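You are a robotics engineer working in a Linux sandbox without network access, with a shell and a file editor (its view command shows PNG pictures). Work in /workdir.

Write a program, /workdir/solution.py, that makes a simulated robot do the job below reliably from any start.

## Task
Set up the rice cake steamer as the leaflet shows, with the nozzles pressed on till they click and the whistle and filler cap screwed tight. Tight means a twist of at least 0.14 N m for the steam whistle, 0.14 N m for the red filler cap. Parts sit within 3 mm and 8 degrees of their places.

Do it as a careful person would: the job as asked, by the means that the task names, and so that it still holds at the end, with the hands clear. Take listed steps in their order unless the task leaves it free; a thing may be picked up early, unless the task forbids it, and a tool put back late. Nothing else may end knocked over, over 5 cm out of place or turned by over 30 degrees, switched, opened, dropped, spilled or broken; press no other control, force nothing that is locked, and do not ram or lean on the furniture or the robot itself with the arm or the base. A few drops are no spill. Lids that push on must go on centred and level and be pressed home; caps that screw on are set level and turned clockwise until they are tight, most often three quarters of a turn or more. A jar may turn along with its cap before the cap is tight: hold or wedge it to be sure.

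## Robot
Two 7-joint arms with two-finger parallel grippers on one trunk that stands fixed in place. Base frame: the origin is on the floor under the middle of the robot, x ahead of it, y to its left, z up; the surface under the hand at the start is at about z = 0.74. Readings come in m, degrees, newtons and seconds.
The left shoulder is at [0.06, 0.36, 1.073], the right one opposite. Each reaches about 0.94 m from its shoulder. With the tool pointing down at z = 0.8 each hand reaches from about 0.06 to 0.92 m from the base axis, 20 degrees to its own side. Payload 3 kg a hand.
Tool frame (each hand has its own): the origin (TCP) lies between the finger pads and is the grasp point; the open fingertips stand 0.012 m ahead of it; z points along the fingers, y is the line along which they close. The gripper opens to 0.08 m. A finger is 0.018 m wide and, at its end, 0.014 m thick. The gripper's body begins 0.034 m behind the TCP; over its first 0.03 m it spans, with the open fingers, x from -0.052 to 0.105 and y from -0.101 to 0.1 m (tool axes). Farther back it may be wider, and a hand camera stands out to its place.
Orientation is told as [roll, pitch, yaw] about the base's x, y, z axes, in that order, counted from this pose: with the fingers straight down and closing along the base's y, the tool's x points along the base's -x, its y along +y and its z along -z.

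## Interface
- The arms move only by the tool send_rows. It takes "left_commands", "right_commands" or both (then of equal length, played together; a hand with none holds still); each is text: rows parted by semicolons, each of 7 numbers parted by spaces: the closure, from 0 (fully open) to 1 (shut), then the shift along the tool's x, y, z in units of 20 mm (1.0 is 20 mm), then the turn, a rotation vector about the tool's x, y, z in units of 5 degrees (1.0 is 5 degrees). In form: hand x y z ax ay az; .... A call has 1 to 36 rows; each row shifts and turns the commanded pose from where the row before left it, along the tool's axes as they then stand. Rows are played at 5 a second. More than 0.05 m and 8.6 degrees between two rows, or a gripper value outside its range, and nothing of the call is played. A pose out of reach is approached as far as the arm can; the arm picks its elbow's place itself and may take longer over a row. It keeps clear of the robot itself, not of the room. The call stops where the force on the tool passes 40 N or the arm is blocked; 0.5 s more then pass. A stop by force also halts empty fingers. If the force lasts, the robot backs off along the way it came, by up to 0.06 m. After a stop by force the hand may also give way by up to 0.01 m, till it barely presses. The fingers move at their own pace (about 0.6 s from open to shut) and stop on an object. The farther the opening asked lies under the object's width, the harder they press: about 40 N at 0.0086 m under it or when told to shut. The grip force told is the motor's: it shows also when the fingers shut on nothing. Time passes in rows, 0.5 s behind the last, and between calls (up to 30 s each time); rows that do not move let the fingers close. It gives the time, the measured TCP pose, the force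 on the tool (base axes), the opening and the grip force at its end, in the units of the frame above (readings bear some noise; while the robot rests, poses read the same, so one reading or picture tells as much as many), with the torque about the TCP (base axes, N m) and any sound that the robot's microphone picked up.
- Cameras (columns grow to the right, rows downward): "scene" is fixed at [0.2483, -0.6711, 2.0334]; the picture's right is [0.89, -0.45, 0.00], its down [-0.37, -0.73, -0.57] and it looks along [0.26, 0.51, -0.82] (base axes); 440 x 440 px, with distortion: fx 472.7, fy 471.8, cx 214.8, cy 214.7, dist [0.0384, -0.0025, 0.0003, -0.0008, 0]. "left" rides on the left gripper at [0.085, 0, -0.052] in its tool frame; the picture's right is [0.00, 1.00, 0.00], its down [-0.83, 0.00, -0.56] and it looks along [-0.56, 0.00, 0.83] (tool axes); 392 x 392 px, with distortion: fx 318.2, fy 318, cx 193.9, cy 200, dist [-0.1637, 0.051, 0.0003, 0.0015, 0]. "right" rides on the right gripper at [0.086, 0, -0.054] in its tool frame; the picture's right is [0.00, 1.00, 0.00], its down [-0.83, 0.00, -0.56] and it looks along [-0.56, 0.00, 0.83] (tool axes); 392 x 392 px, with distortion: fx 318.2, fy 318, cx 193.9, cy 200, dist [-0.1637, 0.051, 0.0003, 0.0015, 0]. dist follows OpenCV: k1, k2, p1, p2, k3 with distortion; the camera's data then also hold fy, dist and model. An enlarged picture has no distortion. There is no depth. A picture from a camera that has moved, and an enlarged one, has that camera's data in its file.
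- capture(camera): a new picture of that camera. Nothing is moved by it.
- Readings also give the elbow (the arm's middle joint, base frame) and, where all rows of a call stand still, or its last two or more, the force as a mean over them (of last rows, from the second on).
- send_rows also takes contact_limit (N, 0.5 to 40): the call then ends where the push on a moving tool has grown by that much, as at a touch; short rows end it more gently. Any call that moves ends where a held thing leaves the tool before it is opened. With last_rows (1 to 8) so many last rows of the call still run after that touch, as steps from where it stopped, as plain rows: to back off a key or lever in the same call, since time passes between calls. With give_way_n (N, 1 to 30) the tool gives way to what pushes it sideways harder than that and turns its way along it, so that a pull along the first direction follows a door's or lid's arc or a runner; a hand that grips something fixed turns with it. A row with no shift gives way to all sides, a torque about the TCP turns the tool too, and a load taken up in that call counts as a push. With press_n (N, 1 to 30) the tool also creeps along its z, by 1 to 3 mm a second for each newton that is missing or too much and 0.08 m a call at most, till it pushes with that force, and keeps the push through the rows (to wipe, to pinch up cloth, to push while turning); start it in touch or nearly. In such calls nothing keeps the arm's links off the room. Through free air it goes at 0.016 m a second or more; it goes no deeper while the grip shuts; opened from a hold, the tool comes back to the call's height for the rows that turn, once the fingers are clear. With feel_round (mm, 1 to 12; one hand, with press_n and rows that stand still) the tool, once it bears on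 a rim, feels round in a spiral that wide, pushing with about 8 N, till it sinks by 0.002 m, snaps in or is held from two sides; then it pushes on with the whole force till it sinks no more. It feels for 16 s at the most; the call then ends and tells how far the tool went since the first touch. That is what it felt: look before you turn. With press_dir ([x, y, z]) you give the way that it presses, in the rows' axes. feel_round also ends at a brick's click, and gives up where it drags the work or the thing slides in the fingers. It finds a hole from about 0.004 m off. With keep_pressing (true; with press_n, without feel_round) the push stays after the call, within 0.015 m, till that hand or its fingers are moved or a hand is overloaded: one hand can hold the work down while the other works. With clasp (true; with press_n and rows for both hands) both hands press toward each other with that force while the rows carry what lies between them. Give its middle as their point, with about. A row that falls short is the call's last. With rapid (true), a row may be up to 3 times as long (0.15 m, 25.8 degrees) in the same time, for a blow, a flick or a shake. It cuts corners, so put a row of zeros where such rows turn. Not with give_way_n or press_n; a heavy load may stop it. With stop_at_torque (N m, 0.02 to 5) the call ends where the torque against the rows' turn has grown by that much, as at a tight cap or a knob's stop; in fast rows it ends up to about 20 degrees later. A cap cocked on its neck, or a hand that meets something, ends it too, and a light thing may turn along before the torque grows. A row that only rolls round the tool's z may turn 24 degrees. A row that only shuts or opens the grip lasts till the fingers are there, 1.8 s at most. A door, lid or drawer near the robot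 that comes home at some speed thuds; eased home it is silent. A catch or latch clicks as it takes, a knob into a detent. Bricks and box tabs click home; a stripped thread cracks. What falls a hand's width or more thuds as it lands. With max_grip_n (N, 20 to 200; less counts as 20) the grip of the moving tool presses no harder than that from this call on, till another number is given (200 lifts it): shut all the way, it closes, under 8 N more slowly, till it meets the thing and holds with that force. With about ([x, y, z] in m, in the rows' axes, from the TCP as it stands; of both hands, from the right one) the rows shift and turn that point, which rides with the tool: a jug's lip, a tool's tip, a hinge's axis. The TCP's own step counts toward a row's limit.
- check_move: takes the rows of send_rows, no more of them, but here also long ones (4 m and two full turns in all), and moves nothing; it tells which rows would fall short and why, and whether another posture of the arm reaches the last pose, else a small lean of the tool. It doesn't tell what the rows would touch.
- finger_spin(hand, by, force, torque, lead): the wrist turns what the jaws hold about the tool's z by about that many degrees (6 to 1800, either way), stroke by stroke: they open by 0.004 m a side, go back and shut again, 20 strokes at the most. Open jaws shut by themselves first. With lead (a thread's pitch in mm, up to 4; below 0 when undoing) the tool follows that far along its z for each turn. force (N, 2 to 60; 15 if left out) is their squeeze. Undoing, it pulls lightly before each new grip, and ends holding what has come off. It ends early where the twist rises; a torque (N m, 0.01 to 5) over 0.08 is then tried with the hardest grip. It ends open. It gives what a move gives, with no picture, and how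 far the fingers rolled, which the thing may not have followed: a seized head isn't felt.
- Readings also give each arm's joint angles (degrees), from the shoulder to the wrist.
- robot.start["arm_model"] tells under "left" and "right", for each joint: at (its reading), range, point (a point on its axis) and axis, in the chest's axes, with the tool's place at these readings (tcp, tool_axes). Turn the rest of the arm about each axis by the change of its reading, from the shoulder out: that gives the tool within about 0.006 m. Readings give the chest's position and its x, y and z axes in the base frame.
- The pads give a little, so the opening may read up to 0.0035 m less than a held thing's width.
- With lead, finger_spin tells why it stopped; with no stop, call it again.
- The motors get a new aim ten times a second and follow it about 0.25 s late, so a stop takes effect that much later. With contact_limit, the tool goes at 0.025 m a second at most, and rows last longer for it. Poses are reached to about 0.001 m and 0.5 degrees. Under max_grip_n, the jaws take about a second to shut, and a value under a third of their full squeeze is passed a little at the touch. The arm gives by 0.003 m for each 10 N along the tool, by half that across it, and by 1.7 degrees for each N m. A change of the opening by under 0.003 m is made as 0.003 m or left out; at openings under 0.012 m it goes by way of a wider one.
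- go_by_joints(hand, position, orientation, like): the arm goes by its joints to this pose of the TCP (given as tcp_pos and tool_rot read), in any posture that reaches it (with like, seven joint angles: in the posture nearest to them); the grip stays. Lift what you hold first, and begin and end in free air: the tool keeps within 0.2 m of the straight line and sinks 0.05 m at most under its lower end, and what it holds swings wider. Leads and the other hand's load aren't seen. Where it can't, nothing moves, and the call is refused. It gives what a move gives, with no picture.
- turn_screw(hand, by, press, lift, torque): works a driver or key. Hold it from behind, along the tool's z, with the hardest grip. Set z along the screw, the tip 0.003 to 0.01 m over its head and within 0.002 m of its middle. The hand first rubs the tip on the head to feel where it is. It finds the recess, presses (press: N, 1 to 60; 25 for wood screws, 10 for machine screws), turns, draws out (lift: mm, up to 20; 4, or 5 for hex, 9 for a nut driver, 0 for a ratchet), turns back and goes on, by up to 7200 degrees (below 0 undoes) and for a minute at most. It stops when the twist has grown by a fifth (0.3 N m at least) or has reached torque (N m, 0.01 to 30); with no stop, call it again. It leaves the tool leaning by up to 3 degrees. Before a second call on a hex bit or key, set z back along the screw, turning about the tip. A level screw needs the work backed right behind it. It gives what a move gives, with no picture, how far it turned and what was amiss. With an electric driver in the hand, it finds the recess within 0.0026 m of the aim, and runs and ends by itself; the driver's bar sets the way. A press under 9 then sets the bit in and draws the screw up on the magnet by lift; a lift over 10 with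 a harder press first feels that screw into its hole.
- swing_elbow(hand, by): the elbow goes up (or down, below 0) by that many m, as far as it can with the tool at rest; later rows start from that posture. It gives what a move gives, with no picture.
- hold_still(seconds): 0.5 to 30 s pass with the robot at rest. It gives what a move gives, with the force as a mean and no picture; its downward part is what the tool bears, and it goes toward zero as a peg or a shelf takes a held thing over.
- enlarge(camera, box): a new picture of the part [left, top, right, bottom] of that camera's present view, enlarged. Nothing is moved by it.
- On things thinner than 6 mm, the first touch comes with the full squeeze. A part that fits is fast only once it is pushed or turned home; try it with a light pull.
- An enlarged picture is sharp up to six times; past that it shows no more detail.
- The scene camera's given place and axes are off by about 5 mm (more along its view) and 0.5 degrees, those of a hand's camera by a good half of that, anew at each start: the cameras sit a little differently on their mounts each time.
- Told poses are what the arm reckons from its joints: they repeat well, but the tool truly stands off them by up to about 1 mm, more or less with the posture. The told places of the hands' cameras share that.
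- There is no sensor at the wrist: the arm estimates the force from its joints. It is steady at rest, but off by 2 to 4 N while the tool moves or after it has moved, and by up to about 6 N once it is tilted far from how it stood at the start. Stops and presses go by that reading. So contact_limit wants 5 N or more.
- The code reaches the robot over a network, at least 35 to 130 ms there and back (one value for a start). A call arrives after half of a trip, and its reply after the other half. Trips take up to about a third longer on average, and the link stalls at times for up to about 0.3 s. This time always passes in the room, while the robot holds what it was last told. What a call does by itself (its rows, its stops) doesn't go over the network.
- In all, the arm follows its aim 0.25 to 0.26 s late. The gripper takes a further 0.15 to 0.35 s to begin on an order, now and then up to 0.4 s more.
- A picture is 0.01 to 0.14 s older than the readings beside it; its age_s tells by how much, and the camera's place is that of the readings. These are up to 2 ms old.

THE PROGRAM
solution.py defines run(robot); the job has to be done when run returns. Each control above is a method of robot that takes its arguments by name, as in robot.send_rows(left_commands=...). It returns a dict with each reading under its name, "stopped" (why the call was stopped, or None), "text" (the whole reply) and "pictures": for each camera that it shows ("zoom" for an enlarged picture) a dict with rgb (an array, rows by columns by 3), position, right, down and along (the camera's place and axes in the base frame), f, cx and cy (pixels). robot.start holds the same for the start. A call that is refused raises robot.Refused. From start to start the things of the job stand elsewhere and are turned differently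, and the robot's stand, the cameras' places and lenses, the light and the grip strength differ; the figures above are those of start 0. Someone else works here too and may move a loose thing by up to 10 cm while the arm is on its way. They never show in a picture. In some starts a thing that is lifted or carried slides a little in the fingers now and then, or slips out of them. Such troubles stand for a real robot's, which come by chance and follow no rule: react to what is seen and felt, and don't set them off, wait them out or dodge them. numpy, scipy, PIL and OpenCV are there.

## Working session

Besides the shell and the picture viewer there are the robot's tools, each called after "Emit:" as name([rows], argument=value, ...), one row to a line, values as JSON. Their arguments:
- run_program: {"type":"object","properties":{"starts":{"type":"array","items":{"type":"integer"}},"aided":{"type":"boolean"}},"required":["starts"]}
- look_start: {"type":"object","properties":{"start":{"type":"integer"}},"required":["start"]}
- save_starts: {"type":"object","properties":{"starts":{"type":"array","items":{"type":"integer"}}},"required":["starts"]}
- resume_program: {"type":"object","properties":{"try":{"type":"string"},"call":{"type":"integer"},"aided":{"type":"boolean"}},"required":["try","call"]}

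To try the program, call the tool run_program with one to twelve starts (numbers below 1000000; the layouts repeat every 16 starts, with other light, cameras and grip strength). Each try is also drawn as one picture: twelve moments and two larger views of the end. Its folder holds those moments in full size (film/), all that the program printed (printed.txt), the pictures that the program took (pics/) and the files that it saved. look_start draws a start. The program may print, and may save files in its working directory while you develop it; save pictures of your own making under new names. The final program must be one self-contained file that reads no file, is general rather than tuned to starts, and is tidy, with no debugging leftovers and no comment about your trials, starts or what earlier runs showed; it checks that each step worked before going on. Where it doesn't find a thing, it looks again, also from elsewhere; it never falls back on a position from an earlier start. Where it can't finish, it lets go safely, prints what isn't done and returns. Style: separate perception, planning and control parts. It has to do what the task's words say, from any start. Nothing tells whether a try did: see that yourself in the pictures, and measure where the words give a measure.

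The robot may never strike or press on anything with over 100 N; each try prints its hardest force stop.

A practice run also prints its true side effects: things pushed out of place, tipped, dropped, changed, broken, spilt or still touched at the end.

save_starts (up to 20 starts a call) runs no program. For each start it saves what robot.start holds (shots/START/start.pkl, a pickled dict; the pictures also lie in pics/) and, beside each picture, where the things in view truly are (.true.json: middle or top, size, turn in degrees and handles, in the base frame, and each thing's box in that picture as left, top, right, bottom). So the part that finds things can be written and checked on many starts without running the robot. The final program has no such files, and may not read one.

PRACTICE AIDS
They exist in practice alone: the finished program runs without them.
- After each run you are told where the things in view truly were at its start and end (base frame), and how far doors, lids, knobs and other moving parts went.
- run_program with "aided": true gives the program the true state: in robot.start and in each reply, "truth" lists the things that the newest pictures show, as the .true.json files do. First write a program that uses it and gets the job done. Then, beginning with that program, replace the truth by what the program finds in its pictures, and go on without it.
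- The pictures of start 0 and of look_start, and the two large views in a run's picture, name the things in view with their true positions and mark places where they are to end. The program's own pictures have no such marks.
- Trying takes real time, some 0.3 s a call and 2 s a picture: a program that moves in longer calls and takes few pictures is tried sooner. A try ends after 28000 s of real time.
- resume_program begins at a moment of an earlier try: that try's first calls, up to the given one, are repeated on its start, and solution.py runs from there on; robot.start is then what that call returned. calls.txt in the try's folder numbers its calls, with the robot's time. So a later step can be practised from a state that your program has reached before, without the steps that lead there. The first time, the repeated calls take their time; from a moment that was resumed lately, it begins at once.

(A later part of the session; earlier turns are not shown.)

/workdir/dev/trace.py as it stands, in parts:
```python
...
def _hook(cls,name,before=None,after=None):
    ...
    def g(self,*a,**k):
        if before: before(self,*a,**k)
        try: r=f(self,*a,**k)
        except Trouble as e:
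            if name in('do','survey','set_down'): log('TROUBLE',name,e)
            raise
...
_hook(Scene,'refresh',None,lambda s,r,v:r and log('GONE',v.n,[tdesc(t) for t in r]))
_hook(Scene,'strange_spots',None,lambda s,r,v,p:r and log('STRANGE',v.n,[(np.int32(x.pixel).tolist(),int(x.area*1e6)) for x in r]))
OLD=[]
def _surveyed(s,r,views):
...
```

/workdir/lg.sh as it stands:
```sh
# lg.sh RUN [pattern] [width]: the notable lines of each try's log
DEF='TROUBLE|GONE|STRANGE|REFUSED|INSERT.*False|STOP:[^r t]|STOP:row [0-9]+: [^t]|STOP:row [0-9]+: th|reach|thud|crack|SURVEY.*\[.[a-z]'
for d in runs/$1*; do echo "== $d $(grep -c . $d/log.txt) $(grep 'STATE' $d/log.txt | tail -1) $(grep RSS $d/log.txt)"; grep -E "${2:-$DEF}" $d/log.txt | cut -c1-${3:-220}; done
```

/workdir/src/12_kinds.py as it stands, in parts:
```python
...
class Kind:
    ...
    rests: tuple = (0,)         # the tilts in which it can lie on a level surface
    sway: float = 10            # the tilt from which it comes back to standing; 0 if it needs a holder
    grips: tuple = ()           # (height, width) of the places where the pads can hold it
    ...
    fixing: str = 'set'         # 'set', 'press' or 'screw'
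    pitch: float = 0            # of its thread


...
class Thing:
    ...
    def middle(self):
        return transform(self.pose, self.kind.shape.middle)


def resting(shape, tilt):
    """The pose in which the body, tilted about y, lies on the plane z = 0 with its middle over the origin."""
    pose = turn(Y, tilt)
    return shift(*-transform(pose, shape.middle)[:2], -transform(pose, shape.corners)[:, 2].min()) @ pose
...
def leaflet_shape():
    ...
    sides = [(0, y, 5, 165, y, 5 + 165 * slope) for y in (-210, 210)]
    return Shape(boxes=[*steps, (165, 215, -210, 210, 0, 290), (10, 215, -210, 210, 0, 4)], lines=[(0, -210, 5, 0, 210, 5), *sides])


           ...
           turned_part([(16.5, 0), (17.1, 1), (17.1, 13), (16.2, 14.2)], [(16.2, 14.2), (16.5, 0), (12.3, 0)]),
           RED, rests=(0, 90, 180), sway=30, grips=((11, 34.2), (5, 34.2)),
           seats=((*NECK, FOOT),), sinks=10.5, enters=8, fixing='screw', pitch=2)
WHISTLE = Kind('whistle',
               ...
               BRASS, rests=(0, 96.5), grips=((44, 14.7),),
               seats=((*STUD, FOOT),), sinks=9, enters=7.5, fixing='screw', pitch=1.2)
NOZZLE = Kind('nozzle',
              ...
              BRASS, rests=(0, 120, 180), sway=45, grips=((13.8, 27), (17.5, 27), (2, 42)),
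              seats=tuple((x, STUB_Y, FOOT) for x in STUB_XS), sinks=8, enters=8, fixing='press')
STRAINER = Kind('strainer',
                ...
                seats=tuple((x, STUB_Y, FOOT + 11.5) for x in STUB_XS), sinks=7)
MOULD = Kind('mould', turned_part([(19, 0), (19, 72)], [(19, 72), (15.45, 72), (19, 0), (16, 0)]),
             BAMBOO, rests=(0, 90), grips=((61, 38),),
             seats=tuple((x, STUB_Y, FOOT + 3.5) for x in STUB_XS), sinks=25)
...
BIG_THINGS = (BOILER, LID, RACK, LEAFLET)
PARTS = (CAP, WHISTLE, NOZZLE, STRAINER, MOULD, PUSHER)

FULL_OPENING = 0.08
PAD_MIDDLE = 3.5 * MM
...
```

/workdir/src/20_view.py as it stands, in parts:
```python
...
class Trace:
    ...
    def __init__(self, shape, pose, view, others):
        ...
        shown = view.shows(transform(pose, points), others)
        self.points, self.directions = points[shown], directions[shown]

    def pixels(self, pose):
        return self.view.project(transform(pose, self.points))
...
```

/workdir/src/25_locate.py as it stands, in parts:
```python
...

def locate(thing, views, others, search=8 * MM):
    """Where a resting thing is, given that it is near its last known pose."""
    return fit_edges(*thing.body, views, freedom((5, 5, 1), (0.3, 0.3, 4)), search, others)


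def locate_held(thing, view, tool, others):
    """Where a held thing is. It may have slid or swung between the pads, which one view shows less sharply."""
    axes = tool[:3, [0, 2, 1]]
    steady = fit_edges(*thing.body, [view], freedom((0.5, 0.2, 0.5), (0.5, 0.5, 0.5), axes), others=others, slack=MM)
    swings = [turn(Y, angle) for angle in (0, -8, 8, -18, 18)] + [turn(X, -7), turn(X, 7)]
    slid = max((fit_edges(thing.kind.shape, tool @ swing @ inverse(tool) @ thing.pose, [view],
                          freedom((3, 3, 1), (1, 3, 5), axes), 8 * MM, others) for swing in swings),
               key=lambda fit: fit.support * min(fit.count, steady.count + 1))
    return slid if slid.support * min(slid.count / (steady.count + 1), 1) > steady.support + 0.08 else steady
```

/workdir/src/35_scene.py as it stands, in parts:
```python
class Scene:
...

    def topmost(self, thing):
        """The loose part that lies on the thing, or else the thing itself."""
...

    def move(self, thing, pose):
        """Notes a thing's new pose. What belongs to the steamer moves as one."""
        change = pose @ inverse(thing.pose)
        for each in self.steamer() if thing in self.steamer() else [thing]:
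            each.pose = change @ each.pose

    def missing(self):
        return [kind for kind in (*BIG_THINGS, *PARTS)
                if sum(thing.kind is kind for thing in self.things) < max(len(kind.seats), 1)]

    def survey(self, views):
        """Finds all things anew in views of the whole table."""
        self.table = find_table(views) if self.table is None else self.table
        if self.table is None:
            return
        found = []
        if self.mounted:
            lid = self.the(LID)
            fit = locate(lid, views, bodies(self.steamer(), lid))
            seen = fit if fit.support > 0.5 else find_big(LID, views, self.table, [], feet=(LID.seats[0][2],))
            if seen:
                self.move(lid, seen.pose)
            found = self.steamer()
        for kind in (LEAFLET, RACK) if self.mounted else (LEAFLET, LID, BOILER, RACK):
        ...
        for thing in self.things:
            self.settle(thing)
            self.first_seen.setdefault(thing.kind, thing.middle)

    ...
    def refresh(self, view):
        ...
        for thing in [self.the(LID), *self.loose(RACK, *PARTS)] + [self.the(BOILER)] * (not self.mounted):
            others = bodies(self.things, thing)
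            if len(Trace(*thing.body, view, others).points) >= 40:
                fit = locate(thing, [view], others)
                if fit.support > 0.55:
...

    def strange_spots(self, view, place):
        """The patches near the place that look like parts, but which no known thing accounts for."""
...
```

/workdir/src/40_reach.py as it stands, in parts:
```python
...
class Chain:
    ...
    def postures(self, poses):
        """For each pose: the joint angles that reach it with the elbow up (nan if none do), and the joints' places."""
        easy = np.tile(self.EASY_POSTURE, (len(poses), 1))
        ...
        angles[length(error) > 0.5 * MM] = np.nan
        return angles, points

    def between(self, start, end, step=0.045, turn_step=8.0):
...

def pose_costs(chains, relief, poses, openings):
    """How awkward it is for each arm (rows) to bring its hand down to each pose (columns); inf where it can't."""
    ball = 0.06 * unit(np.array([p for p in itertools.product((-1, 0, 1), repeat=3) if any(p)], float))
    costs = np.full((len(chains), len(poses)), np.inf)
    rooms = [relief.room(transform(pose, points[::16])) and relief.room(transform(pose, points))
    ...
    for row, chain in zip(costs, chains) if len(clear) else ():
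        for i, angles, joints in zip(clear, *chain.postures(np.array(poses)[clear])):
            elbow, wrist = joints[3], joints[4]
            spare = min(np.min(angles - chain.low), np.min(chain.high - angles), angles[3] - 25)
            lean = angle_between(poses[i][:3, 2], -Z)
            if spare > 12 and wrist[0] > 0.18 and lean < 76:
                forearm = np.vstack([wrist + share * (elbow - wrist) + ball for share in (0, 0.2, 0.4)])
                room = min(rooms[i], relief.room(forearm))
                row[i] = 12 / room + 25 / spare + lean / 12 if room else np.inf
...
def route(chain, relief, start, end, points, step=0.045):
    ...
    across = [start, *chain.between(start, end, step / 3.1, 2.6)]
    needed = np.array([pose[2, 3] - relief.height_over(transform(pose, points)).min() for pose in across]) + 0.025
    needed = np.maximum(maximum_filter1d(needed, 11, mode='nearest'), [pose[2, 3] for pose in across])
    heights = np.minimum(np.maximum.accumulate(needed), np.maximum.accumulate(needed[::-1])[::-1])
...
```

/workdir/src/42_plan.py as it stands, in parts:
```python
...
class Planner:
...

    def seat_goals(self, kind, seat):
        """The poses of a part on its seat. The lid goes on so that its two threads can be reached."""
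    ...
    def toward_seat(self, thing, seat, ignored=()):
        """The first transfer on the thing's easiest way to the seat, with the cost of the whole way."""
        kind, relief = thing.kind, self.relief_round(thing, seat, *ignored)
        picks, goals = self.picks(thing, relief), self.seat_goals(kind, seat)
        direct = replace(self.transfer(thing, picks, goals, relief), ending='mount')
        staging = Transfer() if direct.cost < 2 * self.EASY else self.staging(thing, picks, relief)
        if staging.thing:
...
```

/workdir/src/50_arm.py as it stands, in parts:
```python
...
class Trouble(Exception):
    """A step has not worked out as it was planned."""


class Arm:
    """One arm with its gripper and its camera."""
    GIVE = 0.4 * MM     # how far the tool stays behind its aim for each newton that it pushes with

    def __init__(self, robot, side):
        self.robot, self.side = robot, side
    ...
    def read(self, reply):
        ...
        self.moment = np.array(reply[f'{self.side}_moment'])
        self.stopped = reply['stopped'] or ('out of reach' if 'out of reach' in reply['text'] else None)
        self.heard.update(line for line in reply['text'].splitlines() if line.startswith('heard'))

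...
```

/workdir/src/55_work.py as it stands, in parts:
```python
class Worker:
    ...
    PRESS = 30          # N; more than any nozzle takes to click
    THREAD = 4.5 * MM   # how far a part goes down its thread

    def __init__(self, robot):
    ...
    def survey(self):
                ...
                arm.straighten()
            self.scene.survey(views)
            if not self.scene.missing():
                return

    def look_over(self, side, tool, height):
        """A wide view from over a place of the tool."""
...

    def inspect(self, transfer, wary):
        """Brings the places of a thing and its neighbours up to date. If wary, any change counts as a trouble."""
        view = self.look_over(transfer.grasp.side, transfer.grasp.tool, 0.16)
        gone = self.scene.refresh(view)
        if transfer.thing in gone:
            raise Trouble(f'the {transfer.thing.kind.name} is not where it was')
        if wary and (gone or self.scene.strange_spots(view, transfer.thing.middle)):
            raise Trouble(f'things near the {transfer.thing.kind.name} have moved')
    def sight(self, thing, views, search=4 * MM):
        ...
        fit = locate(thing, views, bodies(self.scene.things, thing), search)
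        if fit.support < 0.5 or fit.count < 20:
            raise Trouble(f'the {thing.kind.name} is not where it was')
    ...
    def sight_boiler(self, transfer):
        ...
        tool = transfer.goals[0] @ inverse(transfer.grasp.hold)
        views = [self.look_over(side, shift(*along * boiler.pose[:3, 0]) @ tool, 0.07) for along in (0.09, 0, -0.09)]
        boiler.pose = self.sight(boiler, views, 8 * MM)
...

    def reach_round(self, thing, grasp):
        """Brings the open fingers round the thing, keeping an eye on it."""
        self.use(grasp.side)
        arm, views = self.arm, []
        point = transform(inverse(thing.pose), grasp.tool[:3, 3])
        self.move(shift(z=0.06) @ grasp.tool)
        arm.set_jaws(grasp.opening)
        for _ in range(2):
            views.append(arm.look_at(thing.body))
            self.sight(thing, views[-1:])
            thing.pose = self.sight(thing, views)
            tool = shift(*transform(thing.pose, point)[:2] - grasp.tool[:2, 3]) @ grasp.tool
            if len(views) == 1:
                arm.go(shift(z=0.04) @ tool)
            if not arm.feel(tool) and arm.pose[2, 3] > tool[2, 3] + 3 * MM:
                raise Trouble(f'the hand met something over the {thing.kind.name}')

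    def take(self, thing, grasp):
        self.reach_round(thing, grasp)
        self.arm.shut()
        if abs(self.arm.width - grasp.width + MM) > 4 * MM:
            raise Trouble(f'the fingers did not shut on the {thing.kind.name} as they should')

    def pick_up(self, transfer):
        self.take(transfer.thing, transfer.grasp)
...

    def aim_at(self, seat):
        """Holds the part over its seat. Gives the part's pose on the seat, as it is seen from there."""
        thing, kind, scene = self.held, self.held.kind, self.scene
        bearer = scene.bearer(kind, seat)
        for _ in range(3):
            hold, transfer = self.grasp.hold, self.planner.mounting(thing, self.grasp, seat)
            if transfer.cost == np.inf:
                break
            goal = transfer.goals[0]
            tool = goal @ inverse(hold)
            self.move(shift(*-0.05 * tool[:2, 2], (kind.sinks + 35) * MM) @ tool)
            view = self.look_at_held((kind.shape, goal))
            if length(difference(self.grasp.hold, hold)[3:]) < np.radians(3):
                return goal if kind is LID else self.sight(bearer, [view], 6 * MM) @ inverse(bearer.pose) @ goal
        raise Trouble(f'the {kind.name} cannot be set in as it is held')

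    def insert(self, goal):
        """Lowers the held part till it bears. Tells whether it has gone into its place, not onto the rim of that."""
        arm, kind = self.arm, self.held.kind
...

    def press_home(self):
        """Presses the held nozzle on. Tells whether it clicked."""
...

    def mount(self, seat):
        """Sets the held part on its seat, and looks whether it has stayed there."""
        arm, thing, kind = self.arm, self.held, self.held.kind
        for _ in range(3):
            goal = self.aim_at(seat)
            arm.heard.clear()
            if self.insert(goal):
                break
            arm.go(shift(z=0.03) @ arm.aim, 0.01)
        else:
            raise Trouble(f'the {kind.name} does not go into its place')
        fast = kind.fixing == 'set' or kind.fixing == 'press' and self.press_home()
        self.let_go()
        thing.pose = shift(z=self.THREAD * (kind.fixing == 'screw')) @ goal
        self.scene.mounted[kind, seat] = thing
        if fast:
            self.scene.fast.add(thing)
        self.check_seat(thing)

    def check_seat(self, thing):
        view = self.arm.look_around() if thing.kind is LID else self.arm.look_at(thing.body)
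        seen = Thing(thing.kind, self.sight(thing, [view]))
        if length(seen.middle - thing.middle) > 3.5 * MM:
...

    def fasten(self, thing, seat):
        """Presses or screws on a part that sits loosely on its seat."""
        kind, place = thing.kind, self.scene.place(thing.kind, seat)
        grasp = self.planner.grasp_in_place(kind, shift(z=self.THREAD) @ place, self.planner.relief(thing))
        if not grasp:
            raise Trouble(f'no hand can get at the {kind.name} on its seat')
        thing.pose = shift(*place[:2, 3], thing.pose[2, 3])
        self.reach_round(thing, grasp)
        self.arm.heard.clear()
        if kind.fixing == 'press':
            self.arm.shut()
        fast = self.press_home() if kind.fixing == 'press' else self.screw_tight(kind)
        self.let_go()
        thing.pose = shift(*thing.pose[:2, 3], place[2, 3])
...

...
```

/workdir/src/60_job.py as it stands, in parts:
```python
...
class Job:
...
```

```bash
cd /workdir && cat > ed.py <<'EOF'
"""Small helpers for editing the sources."""
import re
def sub(f,old,new):
    p='/workdir/'+f; t=open(p).read(); assert t.count(old)==1,(f,t.count(old),old[:60]); open(p,'w').write(t.replace(old,new))
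def func(f,name,new):
    """Replaces the function or method of that name (with nothing, if new is empty)."""
    p='/workdir/'+f; L=open(p).read().split('\n'); i=[k for k,l in enumerate(L) if re.match(r'\s*def %s\('%name,l)]; assert len(i)==1,(f,name,i); i=i[0]
    ind=len(L[i])-len(L[i].lstrip()); j=i+1
    while j<len(L) and (not L[j].strip() or len(L[j])-len(L[j].lstrip())>ind): j+=1
    if new:
        while not L[j-1].strip(): j-=1
    L[i:j]=new.strip('\n').split('\n') if new else []
    open(p,'w').write('\n'.join(L).rstrip('\n')+'\n')
EOF
cat > e1.py <<'EOF'
from ed import *
K='src/12_kinds.py'
sub(K,"    sway: float = 10 ","    bore: tuple = ()            # (radius, height) of an edge in its foot, if both ends have the same outline\n    sway: float = 10 ")
sub(K,"        return transform(self.pose, self.kind.shape.middle)\n",'''        return transform(self.pose, self.kind.shape.middle)

    @property
    def flipped(self):
        return self.pose @ shift(*2 * self.kind.shape.middle) @ turn(X, 180)
''')
sub(K,"RED, rests=(0, 90, 180), sway=30,","RED, rests=(0, 90, 180), bore=(12.3, 0), sway=30,")
sub(K,"[(19, 72), (15.45, 72), (19, 0), (16, 0)]","[(19, 72), (15.45, 72), (19, 0), (15.6, 0)]")
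sub(K,"BAMBOO, rests=(0, 90), grips=((61, 38),),","BAMBOO, rests=(0, 90), bore=(14.3, 2), grips=((61, 38), (11, 38)),")
sub(K,"    return Shape(boxes=[*steps, (165, 215, -210, 210, 0, 290), (10, 215, -210, 210, 0, 4)], lines=[(0, -210, 5, 0, 210, 5), *sides])","    return Shape(boxes=[*steps, (165, 215, -210, 210, 0, 290), (10, 215, -210, 210, 0, 4)],\n                 lines=[(0, -210, 5, 0, 210, 5), *sides])")
open(K,'a').write('''WRIST_BALL = 0.07 * np.array([(x, y, -np.sqrt(1 - x * x - y * y))       # the lower half of a ball as thick as the arm
                              for x, y in itertools.product(np.linspace(-0.99, 0.99, 11), repeat=2) if x * x + y * y < 1])
''')
sub('src/20_view.py',"        self.points, self.directions = points[shown], directions[shown]\n","        self.points, self.directions = points[shown], directions[shown]\n        self.share = shown.sum() / (len(shown) + 1)     # of the edges that nothing hides or cuts off\n")
F='src/25_locate.py'
func(F,'locate','''
def locate(thing, views, others, search=8 * MM):
    """Where a resting thing is. It is taken to be at its last known pose, unless a pose near that fits clearly better."""
    ways, middle = freedom((5, 5, 1), (0.3, 0.3, 4)), shift(*thing.middle)
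    steady = fit_edges(*thing.body, views, ways, 0, others)
    if steady.support > 0.93:
        return steady
    swings = (0, -7, 7, -14, 14) if 10 < tilt_of(thing.pose) < 170 else (0,)
    moved = max((fit_edges(thing.kind.shape, middle @ turn(Z, swing) @ inverse(middle) @ thing.pose,
                           views, ways, search, others) for swing in swings), key=lambda fit: fit.support)
    return moved if moved.support > steady.support + 0.04 else steady


def locate_seated(thing, view, others):
    """Where a part is that should be on its seat, or None if it isn't there, or stands too high or askew."""
    fits = [fit_edges(*thing.body, [view], freedom((2, 2, 1), (1, 1, 0)), search, others) for search in (0, 3 * MM)]
    fit = max(fits, key=lambda fit: fit.support)
    aside = np.cross(Thing(thing.kind, fit.pose).middle - thing.middle, unit(thing.middle - view.eye))
    return fit.pose if fit.support > 0.6 and length(aside) < 3.5 * MM and tilt_of(fit.pose) < 8 else None
''')
open(F,'a').write('''

def is_reversed(thing, view):
    """Whether the view shows that a part with two like ends lies the other way round than was thought."""
    for pose in (thing.pose, thing.flipped) if thing.kind.bore else ():
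        eye = transform(inverse(pose), view.eye)
        if unit(eye)[2] < -0.55:
            radius, height = np.multiply(thing.kind.bore, MM)
            far_side = pose @ turn(Z, heading(-eye) - 70)
            arcs = np.array([circle(0, 0, height, radius + out * MM, 154)[:60] for out in np.arange(0.9, -4.1, -0.15)])
            colours = sample(view.lab, view.project(transform(far_side, arcs))).reshape(len(arcs), 10, 6, 3).mean(2)
            steps = length(colours[4:] - colours[:-4]).mean(1)
            return (steps[:9].max() > 1.6 * np.median(steps[12:]) + 1.2) != (pose is thing.pose)
    return False
''')
S='src/35_scene.py'
func(S,'move','''
    def move(self, thing, pose):
        """Notes a thing's new pose. What belongs to the steamer slides as one."""
        if thing not in self.steamer():
            thing.pose = pose
            return
        spin = turn(Z, heading(pose[:3, 0]) - heading(thing.pose[:3, 0]))
        change = shift(*pose[:2, 3]) @ spin @ shift(*-thing.pose[:2, 3])
        for each in self.steamer():
            each.pose = change @ each.pose

    def glimpse(self, thing, pose):
        """Notes a pose that was seen from afar. That tells of the steamer only if it has clearly been moved."""
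        gap = transform(pose, thing.kind.shape.corners)[:, 2].min() - TABLE_Z
        if gap < 3 * MM and thing.kind is not PUSHER:
            pose = shift(z=-gap) @ pose
        if thing not in self.mounted.values():
            thing.pose = pose
        elif length(transform(pose - thing.pose, thing.kind.shape.corners)[:, :2]).max() > 5 * MM:
            self.move(thing, pose)
''')
sub(S,"                self.move(lid, seen.pose)\n","                self.glimpse(lid, seen.pose)\n")
sub(S,"            self.settle(thing)\n            self.first_seen","            self.glimpse(thing, thing.pose)\n            self.first_seen")
func(S,'settle','')
func(S,'strange_spots','')
func(S,'refresh','''
    def in_full_view(self, thing, view):
        return Trace(*thing.body, view, bodies(self.things, thing)).share > 0.7

    def refresh(self, view):
        """Corrects the places of the things in a near view. Gives those that are not where they were."""
        gone = []
        for thing in [self.the(LID), *self.loose(RACK, *PARTS)] + [self.the(BOILER)] * (not self.mounted):
            if self.in_full_view(thing, view):
                fit = locate(thing, [view], bodies(self.things, thing))
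                if fit.support > 0.55:
                    self.glimpse(thing, fit.pose)
                else:
                    gone.append(thing)
        return gone
''')
sub(S,"    def topmost(self, thing):",'''    def ready(self, kind, seat):
        """Whether all that lies under the seat is in place."""
        under = [step for step in STEPS[:STEPS.index((kind, seat))] if step[0] is LID or step[1][:2] == seat[:2]]
        return all(map(self.done, under))

    def done(self, step):
        return self.mounted.get(step) in self.fast

    def mount(self, thing, seat, fast):
        self.mounted[thing.kind, seat] = thing
        self.things += [thing] * (thing not in self.things)
        if fast:
            self.fast.add(thing)

    def topmost(self, thing):''')
sub(K,"PARTS = (CAP, WHISTLE, NOZZLE, STRAINER, MOULD, PUSHER)\n","PARTS = (CAP, WHISTLE, NOZZLE, STRAINER, MOULD, PUSHER)\nSTEPS = [(kind, seat) for kind in (LID, *PARTS) for seat in kind.seats]     # in the leaflet's order\n")
R='src/40_reach.py'
sub(R,'''        """For each pose: the joint angles that reach it with the elbow up (nan if none do), and the joints' places."""''','''        """For each pose: the joint angles that reach it with the elbow up (nan if none do), and the middles of the
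        balls that then cover the wrist and the forearm, which bulges toward the other arm."""''')
sub(R,"        return angles, points\n",'''        elbow, wrist, bulge = points[:, 3], points[:, 4], -0.075 * self.sense * axes[:, 5]
        balls = [wrist + share * (elbow - wrist) + out * bulge for share in (0, 0.15, 0.3, 0.5) for out in (0, 1)]
        balls.append((wrist + tools[:, :3, 3] - 0.207 * tools[:, :3, 2]) / 2)
        return angles, np.stack(balls, 1)
''')
sub(R,"def pose_costs(","def arm_points(balls):\n    return np.vstack(balls[:, None] + WRIST_BALL)\n\n\ndef pose_costs(")
sub(R,"    ball = 0.06 * unit(np.array([p for p in itertools.product((-1, 0, 1), repeat=3) if any(p)], float))\n","")
sub(R,"for i, angles, joints in","for i, angles, balls in")
sub(R,"            elbow, wrist = joints[3], joints[4]\n","")
sub(R,'''wrist[0] > 0.18 and lean < 76:
                forearm = np.vstack([wrist + share * (elbow - wrist) + ball for share in (0, 0.2, 0.4)])
                room = min(rooms[i], relief.room(forearm))''','''balls[0, 0] > 0.18 and lean < 76:
                room = min(rooms[i], relief.room(arm_points(balls)))''')
sub(R,'''    needed = np.array([pose[2, 3] - relief.height_over(transform(pose, points)).min() for pose in across]) + 0.025
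''','''    needed = [pose[2, 3] + 0.025 - relief.height_over(np.vstack([transform(pose, points), arm_points(balls)])).min()
              for pose, balls in zip(across, chain.postures(np.array(across))[1])]
    needed = np.minimum(needed, TABLE_Z + 0.45)
''')
P='src/42_plan.py'
sub(P,"    def seat_goals(self, kind, seat):",'''    def vantage(self, grasp):
        """A pose from which the hand's camera overlooks the place of the grasp: an upright one, if there is room."""
        chain, over = self.chains[grasp.side], shift(z=0.16) @ grasp.tool
        upright = shift(*over[:3, 3]) @ turn(Z, chain.lean_and_yaw(over)[1]) @ FINGERS_DOWN
        return upright if pose_costs([chain], self.relief(), [upright], FULL_OPENING)[0, 0] < np.inf else over

    def over_steamer(self):
        """The arm and the pose from which a hand's camera looks down on all the seats."""
        lid = self.scene.the(LID).pose
        poses = [lid @ turn(Z, spin) @ shift(0.04, 0, 0.27) @ turn(Y, 20) @ FINGERS_DOWN for spin in SPINS]
        costs = pose_costs(self.chains.values(), self.relief(), poses, FULL_OPENING)
        arm, best = np.unravel_index(costs.argmin(), costs.shape)
        return list(self.chains)[arm], poses[best]

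    def seat_goals(self, kind, seat):''')
sub(P,'''        """The first transfer on the thing's easiest way to the seat, with the cost of the whole way."""
''','''        """The first transfer on the thing's easiest way to the seat, with the cost of the whole way.

        A lying part with two like ends is stood up first, so that it can be seen which end is up.
        """
''')
sub(P,"        direct = replace(self.transfer(thing, picks, goals, relief), ending='mount')\n","        doubtful = kind.bore and tilt_of(thing.pose) > 45\n        direct = Transfer() if doubtful else replace(self.transfer(thing, picks, goals, relief), ending='mount')\n")
A='src/50_arm.py'
sub(A,"        self.stopped = reply['stopped'] or ('out of reach' if 'out of reach' in reply['text'] else None)\n","        self.stopped = reply['stopped'] or next((words for words in self.COMPLAINTS if words in reply['text']), None)\n")
sub(A,"for each newton that it pushes with\n","for each newton that it pushes with\n    COMPLAINTS = ('out of reach', 'leant on something')\n")
sub(A,'''    """A step has not worked out as it was planned."""
''','''    """A step has not worked out as it was planned."""


class Replan(Trouble):
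    """A close look has corrected what the plan was made for."""
''')
W='src/55_work.py'
sub(W,"    THREAD = 4.5 * MM   # how far a part goes down its thread\n","")
sub(K,"    pitch: float = 0            # of its thread\n","    travel: float = 0           # how far it goes down in being pressed or screwed on\n    pitch: float = 0            # of its thread\n")
sub(K,"enters=8, fixing='screw', pitch=2)","enters=8, fixing='screw', travel=4, pitch=2)")
sub(K,"enters=7.5, fixing='screw', pitch=1.2)","enters=7.5, fixing='screw', travel=3.5, pitch=1.2)")
sub(K,"enters=8, fixing='press')","enters=8, fixing='press', travel=5.5)")
sub(W,'''            self.scene.survey(views)
            if not''','''            self.scene.survey(views)
            if self.scene.mounted and not self.review():
                self.scene.survey(views)
            if not''')
func(W,'look_over','''
    def look_from(self, side, pose):
        self.use(side)
        self.move(pose)
        self.arm.straighten()
        return self.arm.look_around()

    def review(self):
        """Looks from above at what sits on the seats. Tells whether that is as it was noted."""
        scene, noted = self.scene, set(self.scene.mounted)
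        side, pose = self.planner.over_steamer()
        self.arms[side].opening = FULL_OPENING
        scene.move(scene.the(LID), self.sight(scene.the(LID), [self.look_from(side, pose)]))
        for kind, seat in STEPS[1:]:
            if scene.ready(kind, seat) and (kind.fixing == 'set' or not scene.done((kind, seat))):
                expected = Thing(kind, shift(z=kind.travel * MM) @ scene.place(kind, seat))
                thing = scene.mounted.get((kind, seat), expected)
                view = self.arm.look_at(thing.body)
                if scene.in_full_view(thing, view):
                    scene.mounted.pop((kind, seat), None)
                    if locate_seated(expected, view, bodies(scene.steamer())) is not None:
                        scene.mount(thing, seat, kind.fixing == 'set')
        self.park()
        return noted == set(scene.mounted)
''')
func(W,'inspect','''
    def inspect(self, transfer, wary):
        """Brings the places of a thing and its neighbours up to date. If wary, any change counts as a trouble."""
        gone = self.scene.refresh(self.look_from(transfer.grasp.side, self.planner.vantage(transfer.grasp)))
        if gone and wary:
            raise Trouble(f'the {gone[0].kind.name} is not where it was')
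''')
sub(W,"        views = [self.look_over(side, shift(*along * boiler.pose[:3, 0]) @ tool, 0.07) for along in (0.09, 0, -0.09)]","        views = [self.look_from(side, shift(*along * boiler.pose[:2, 0], 0.07) @ tool) for along in (0.09, 0, -0.09)]")
sub(W,"if fit.support < 0.5 or fit.count < 20:","if fit.support < 0.6 or fit.count < 20:")
func(W,'reach_round','''
    def reach_round(self, thing, grasp):
        """Brings the open fingers round the thing, keeping an eye on it."""
        self.use(grasp.side)
        arm, point = self.arm, transform(inverse(thing.pose), grasp.tool[:3, 3])

        def tool():
            return shift(*transform(thing.pose, point)[:2] - grasp.tool[:2, 3]) @ grasp.tool

        self.move(shift(z=0.06) @ grasp.tool)
        arm.set_jaws(grasp.opening)
        above = arm.look_at(thing.body)
        thing.pose = self.sight(thing, [above])
        if is_reversed(thing, above):
            thing.pose = thing.flipped
            raise Replan(f'the {thing.kind.name} is the other way round')
        arm.go(shift(z=0.04) @ tool())
        if not arm.feel(tool()) and arm.pose[2, 3] > grasp.tool[2, 3] + 3 * MM:
            raise Trouble(f'the hand met something over the {thing.kind.name}')
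        close = arm.look_at(thing.body)
        self.sight(thing, [close])
        thing.pose = self.sight(thing, [above, close])
        arm.feel(tool())
''')
func(W,'aim_at','''
    def aim_at(self, seat):
        """Holds the part over its seat. Gives the part's pose on the seat, as it is seen from there."""
        thing, kind, scene = self.held, self.held.kind, self.scene
        bearer = scene.bearer(kind, seat)
        for _ in range(3):
            hold, transfer = self.grasp.hold, self.planner.mounting(thing, self.grasp, seat)
            if transfer.cost == np.inf:
                break
            goal = transfer.goals[0]
            tool = goal @ inverse(hold)
            self.move(shift(*-0.05 * tool[:2, 2], (kind.sinks + 35) * MM) @ tool)
            view = self.look_at_held((kind.shape, goal))
            if length(difference(self.grasp.hold, hold)[3:]) < np.radians(3):
                hidden = kind is LID or len(Trace(*bearer.body, view, bodies(scene.things, bearer)).points) < 30
                return goal if hidden else self.sight(bearer, [view], 6 * MM) @ inverse(bearer.pose) @ goal
        raise Trouble(f'the {kind.name} cannot be set in as it is held')
''')
func(W,'press_home','''
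    def press_home(self, home):
        """Presses the held nozzle on. Tells whether it clicked, or else stays down with the tool at that height."""
        for options in {}, {'feel_round': 3}:
            if not self.clicked():
                self.arm.press(self.PRESS, 2, **options)
        return self.clicked() or self.arm.pose[2, 3] < home + 1.5 * MM
''')
func(W,'mount','''
    def mount(self, seat):
        """Sets the held part on its seat, and looks whether it has stayed there."""
        arm, thing, kind = self.arm, self.held, self.held.kind
        for _ in range(3):
            goal = self.aim_at(seat)
            arm.heard.clear()
            if self.insert(goal):
                break
            arm.go(shift(z=0.03) @ arm.aim, 0.01)
        else:
            raise Trouble(f'the {kind.name} does not go into its place')
        home = goal @ inverse(self.grasp.hold)
        fast = kind.fixing == 'set' or kind.fixing == 'press' and self.press_home(home[2, 3])
        thing.pose = shift(*(arm.pose - home)[:2, 3], 0 if fast else kind.travel * MM) @ goal
        self.let_go()
        if kind is LID:
            self.check_lid(thing, seat)
        elif not self.clicked():
            self.check_seat(thing)
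        self.scene.mount(thing, seat, fast)
''')
func(W,'check_seat','''
    def check_lid(self, lid, seat):
        seen, place = self.sight(lid, [self.arm.look_around()]), self.scene.place(LID, seat)
        if length((seen - place)[:3, 3]) > 4 * MM:
            raise Trouble('the lid does not sit where it should')
        lid.pose = shift(*seen[:2, 3], place[2, 3]) @ turn(Z, heading(seen[:3, 0]))

    def check_seat(self, thing):
        if locate_seated(thing, self.arm.look_at(thing.body), bodies(self.scene.things, thing)) is None:
            raise Trouble(f'the {thing.kind.name} does not sit where it should')
''')
func(W,'fasten','''
    def fasten(self, thing, seat):
        """Presses or screws on a part that sits loosely on its seat."""
        kind, place, travel = thing.kind, self.scene.place(thing.kind, seat), thing.kind.travel * MM
        thing.pose = shift(z=travel) @ place
        grasp = self.planner.grasp_in_place(kind, thing.pose, self.planner.relief(thing))
        if not grasp:
            raise Trouble(f'no hand can get at the {kind.name} on its seat')
        self.reach_round(thing, grasp)
        self.arm.heard.clear()
        if kind.fixing == 'press':
            self.arm.shut()
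        fast = self.press_home(grasp.tool[2, 3] - travel) if kind.fixing == 'press' else self.screw_tight(kind)
        self.let_go()
        if not fast:
            raise Trouble(f'the {kind.name} has not gone fast')
        thing.pose = shift(*thing.pose[:2, 3], place[2, 3])
        self.check_seat(thing)
        self.scene.mount(thing, seat, fast)
''')
J='src/60_job.py'
sub(J,"    STEPS = [(kind, seat) for kind in (LID, *PARTS) for seat in kind.seats]\n","")
sub(J,"    TRANSFERS_A_TRY = 6","    TRANSFERS_A_TRY = 8")
func(J,'done','')
func(J,'next_step','''
    def next_step(self):
        """The first open step that has not been given up and whose part has something to go onto."""
        return next((step for step in STEPS if not self.scene.done(step) and self.scene.ready(*step)
                     and len(self.troubles[step]) < self.TROUBLES_A_STEP), None)
''')
func(J,'choose','''
    def choose(self, kind, seat):
        """The next transfer, planned on a close look at the thing that it takes."""
        if not self.scene.loose(kind):
            raise Trouble(f'no {kind.name} is to be seen')
        inspected = []
        while True:
            choices = [thing for thing in inspected if thing.kind is kind], self.scene.loose(kind)
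            transfers = (self.planner.next_transfer(things, seat) for things in choices if things)
            transfer = next((transfer for transfer in transfers if transfer.thing), None)
            if not transfer:
                raise Trouble(f'no hand can get at the {kind.name}')
            if transfer.thing in inspected:
                return transfer
            self.worker.inspect(transfer, self.wary)
            inspected.append(transfer.thing)
''')
func(J,'bring','''
    def carry_out(self, transfer, seat):
        worker = self.worker
        if transfer.ending == 'slide':
            worker.slide(transfer)
        elif transfer.ending == 'set down':
            worker.pick_up(transfer)
            worker.set_down()
        else:
            if transfer.thing.kind is LID:
                worker.sight_boiler(transfer)
            worker.pick_up(transfer)
            worker.mount(seat)

    def bring(self, kind, seat):
        for _ in range(self.TRANSFERS_A_TRY):
            transfer = self.choose(kind, seat)
            self.wary = True
            with contextlib.suppress(Replan):
                self.carry_out(transfer, seat)
            if (kind, seat) in self.scene.mounted:
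                return
        raise Trouble(f'the {kind.name} cannot be taken so that it goes in')
''')
sub(J,"        if not self.done((kind, seat)):","        if not self.scene.done((kind, seat)):")
sub(J,"{step: [] for step in self.STEPS}","{step: [] for step in STEPS}")
sub(J,'''                if not self.next_step():
                    self.take_stock()
''','''                if not self.next_step() and not self.worker.review():
                    raise Trouble('not all parts are as they were left')
''')
sub(J,"[step for step in self.STEPS if not self.done(step)]","[step for step in STEPS if not self.scene.done(step)]")
T='dev/trace.py'
sub(T,"_hook(Scene,'strange_spots',None,lambda s,r,v,p:r and log('STRANGE',v.n,[(np.int32(x.pixel).tolist(),int(x.area*1e6)) for x in r]))\n",'''_ls=locate_seated
def locate_seated(thing,view,others):
    fits=[]; fe=fit_edges
    globals()['fit_edges']=lambda *a,**k:fits.append(fe(*a,**k)) or fits[-1]
    try: r=_ls(thing,view,others)
    finally: globals()['fit_edges']=fe
    fit=max(fits,key=lambda f:f.support); m=shift(*thing.kind.shape.middle); who=sys._getframe(1).f_code.co_name; ok=r is not None and r is not False
    pickle.dump(dict(fn='seated',kind=thing.kind.name,guess=thing.pose,pose=fit.pose,views=[view.n],support=fit.support,caller=who+'-+'[ok],others=[(SH[id(s)],p) for s,p in others if id(s) in SH]),FITS); FITS.flush()
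    log('    seated',who,ok,thing.kind.name,[view.n],'s%.2f n%d'%(fit.support,fit.count),dfmt(fit.pose@m,thing.pose@m)); return r
_ir=is_reversed
def is_reversed(t,v):
    r=_ir(t,v)
    if r: log('REVERSED',tdesc(t),v.n)
    return r
_hook(Worker,'review',None,lambda w,r:r or log('REVIEW changed',[(k.name,k.seats.index(s)) for k,s in w.scene.mounted]))
''')
sub(T,"        try: r=f(self,*a,**k)\n        except Trouble as e:\n            if name in('do','survey','set_down')","        try: r=f(self,*a,**k)\n        except Trouble as e:\n            if name in('do','review','set_down')")
EOF
python3 e1.py && sed -i 's/TROUBLE|GONE|STRANGE/TROUBLE|GONE|REVERSED|REVIEW|leant|Traceback/' lg.sh && python3 build.py trace && cat tplan.py | head -40
```

```text
2052 lines
from t13 import *
def reach_ok(chain,poses):
    a=chain.postures(np.array(poses))[0]; bad=~((a>chain.low+2)&(a<chain.high-2)).all(1); return '' if not bad.any() else ' UNREACH%d/%d'%(bad.sum(),len(bad))
def dry(name,chains,sc):
    pl=Planner(chains,sc); t0=time.process_time(); out=[]; at=dict(PARKED); fail=0
    for k in (LID,*PARTS):
        for seat in k.seats:
            for n in range(6):
                p=pl.next_transfer(sc.loose(k),seat)
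                if not p.thing: out.append(k.name[:4]+' NONE'); t=sc.loose(k)[0]; fail+=1; break
                p.mounts=p.ending=='mount'
                if p.ending=='slide': out.append('SLIDE'); sc.move(p.thing,p.goals[0]); continue
                t=p.thing; g=p.goals[0]; h=p.grasp.side; r=pl.relief(t); hp=hand_points(p.grasp.opening); end=shift(z=.045)@g@inverse(p.grasp.hold)
                u=reach_ok(chains[h],route(chains[h],r,at[h],shift(z=.16)@p.grasp.tool,hp))+reach_ok(chains[h],route(chains[h],r,shift(z=.03)@p.grasp.tool,end,np.vstack([hp,transform(p.grasp.hold,t.kind.shape.surface(.006))])))
                at=dict(PARKED); at[h]=end
                if not p.mounts or p.grasp.cost>6 or u: out.append('%s%s %s l%.0f/%.0f rm%d %.1f/%.1f%s'%(t.kind.name[:4],'' if p.mounts else '>t%.0f'%tilt_of(g),h[0],180-tilt_of(p.grasp.tool),180-tilt_of(end),r.room(transform(p.grasp.tool,hp)),p.grasp.cost,p.cost,u))
                t.pose=g if p.mounts or tilt_of(g)>t.kind.sway+1 or t.kind is LID else shift(*g[:2,3],.74)
                if p.mounts: break
            else: out.append('LOOP'); fail+=1
            if k is not LID or not p.thing: t.pose=sc.place(k,seat)
            sc.mounted[k,seat]=t
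    print(name,'%.0fs'%(time.process_time()-t0),' | '.join(out),flush=True); return fail
def scatter(chains,sc,seed):
    rng=np.random.default_rng(seed); parts=[t for t in sc.loose(*PARTS) if t.kind is not PUSHER]; put=[t for t in sc.things if t not in parts]
    for t in parts:
        while True:
            x,y=rng.uniform(.38,.92),rng.uniform(.1,.72) if t.kind is NOZZLE else rng.uniform(-.42,.2)
            if min(length(np.array([x,y])-c.shoulder[:2]) for c in chains.values())>.86: continue
            t.pose=shift(x,y,.74)@turn(Z,rng.uniform(0,360))@resting(t.kind.shape,96.5 if t.kind is WHISTLE else 0); P=transform(t.pose,t.kind.shape.corners); P=np.vstack([np.c_[P[:,:2],np.full(len(P),z)] for z in(.743,.75,.8)])
            if all(o.kind.shape.distance(transform(inverse(o.pose),P)).min()>(.003 if o.kind is RACK else .02) for o in put): break
        put.append(t)
if __name__=='__main__':
    import os
    for s in map(int,sys.argv[1:]):
        chains,sc=scene_of(s); seed=int(os.environ.get('SEED',0))
        if seed: scatter(chains,sc,seed*100+s)
        dry(s,chains,sc)
```

```bash
cd /workdir && cat > e2.py <<'EOF'
from ed import *
S='src/35_scene.py'; W='src/55_work.py'
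func(S,'in_full_view','')
sub(S,"            if self.in_full_view(thing, view):\n                fit = locate(thing, [view], bodies(self.things, thing))","            others = bodies(self.things, thing)\n            if Trace(*thing.body, view, others).share > 0.7:\n                fit = locate(thing, [view], others)")
sub(S,"    def done(self, step):",'''    def covered(self, kind, seat):
        return any(step in self.mounted and step[1][:2] == seat[:2] for step in STEPS[STEPS.index((kind, seat)) + 1:])

    def done(self, step):''')
func(W,'review','''
    def review(self):
        """Looks from above at the seats on which parts may sit loosely. Tells whether they are as it was noted."""
        scene, noted = self.scene, set(self.scene.mounted)
        side, pose = self.planner.over_steamer()
        self.arms[side].opening = FULL_OPENING
        scene.move(scene.the(LID), self.sight(scene.the(LID), [self.look_from(side, pose)]))
        for step in STEPS[1:]:
            kind, seat = step
            if not scene.ready(*step) or scene.covered(*step) or scene.done(step) and kind.fixing != 'set':
                continue
            expected = Thing(kind, shift(z=kind.travel * MM) @ scene.place(*step))
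            view, others = self.arm.look_at(expected.body), bodies(scene.steamer(), scene.mounted.get(step))
            if Trace(*expected.body, view, others).share > 0.5:
                thing = scene.mounted.pop(step, expected)
                if is_seated(expected, view, others):
                    scene.mount(thing, seat, kind.fixing == 'set')
        self.park()
        return noted == set(scene.mounted)
''')
sub(W,"if locate_seated(thing, self.arm.look_at(thing.body), bodies(self.scene.things, thing)) is None:","if not is_seated(thing, self.arm.look_at(thing.body), bodies(self.scene.things, thing)):")
F='src/25_locate.py'
sub(F,"def locate_seated(","def is_seated(")
sub(F,'''"""Where a part is that should be on its seat, or None if it isn't there, or stands too high or askew."""''','''"""Whether a part that should be on its seat shows there, neither too high nor askew."""''')
sub(F,"return fit.pose if fit.support > 0.6 and length(aside) < 3.5 * MM and tilt_of(fit.pose) < 8 else None","return fit.support > 0.6 and length(aside) < 3.5 * MM and tilt_of(fit.pose) < 8")
T='dev/trace.py'
sub(T,"_ls=locate_seated\ndef locate_seated(","_ls=is_seated\ndef is_seated("); sub(T,"ok=r is not None and r is not False","ok=bool(r)")
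EOF
python3 e2.py && python3 build.py trace && bash both.sh tplan.py
```

```text
2054 lines
Traceback (most recent call last):
  File "/workdir/tplan.py", line 35, in <module>
    chains,sc=scene_of(s); seed=int(os.environ.get('SEED',0))
              ~~~~~~~~^^^
  File "/workdir/t13.py", line 5, in scene_of
    for t in sc.things: sc.settle(t); sc.first_seen[t.kind]=t.middle
                        ^^^^^^^^^
AttributeError: 'Scene' object has no attribute 'settle'
Traceback (most recent call last):
  File "/workdir/tplan.py", line 35, in <module>
    chains,sc=scene_of(s); seed=int(os.environ.get('SEED',0))
              ~~~~~~~~^^^
  File "/workdir/t13.py", line 5, in scene_of
    for t in sc.things: sc.settle(t); sc.first_seen[t.kind]=t.middle
                        ^^^^^^^^^
AttributeError: 'Scene' object has no attribute 'settle'
```

```bash
cd /workdir && sed -i 's/sc.settle(t)/sc.glimpse(t,t.pose)/' t13.py && bash both.sh tplan.py
```

```text
16 14s 
17 34s whis>t10 r l16/70 rm7 7.4/22.5 | stra>t0 r l0/0 rm12 1.6/9.0 | stra>t0 r l20/20 rm12 4.2/13.2
18 23s stra l l25/25 rm4 6.9/10.4
19 14s whis l l30/66 rm12 10.9/17.8
20 18s 
21 25s whis>t96 l l0/0 rm7 5.3/23.6
22 14s 
23 43s moul>t0 r l0/0 rm12 1.7/19.3 | whis r l40/56 rm12 7.0/13.2 | stra r l5/5 rm2 8.3/10.1
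24 25s whis r l40/56 rm7 13.8/20.0
25 16s whis>t96 r l0/0 rm12 3.8/21.3
26 24s moul>t0 r l0/0 rm12 1.6/30.6 | whis>t96 r l25/25 rm12 4.4/25.0
27 24s stra>t0 r l0/0 rm12 1.6/3.2 | whis>t96 l l0/0 rm12 5.6/23.6
28 56s moul>t0 r l0/0 rm12 1.6/20.6 | stra>t0 r l31/30 rm2 15.1/36.6 | fill r l31/30 rm12 9.8/14.4 | whis>t96 l l5/5 rm12 5.3/23.7 | moul>t0 r l0/0 rm12 1.5/24.3 | stra r l50/40 rm2 13.3/18.4
29 25s 
30 37s fill r l31/30 rm12 10.5/15.2 | SLIDE | whis>t96 l l8/8 rm7 7.0/25.8
31 25s moul>t0 r l0/0 rm12 1.7/15.5 | whis>t96 r l10/10 rm7 6.2/24.8
```

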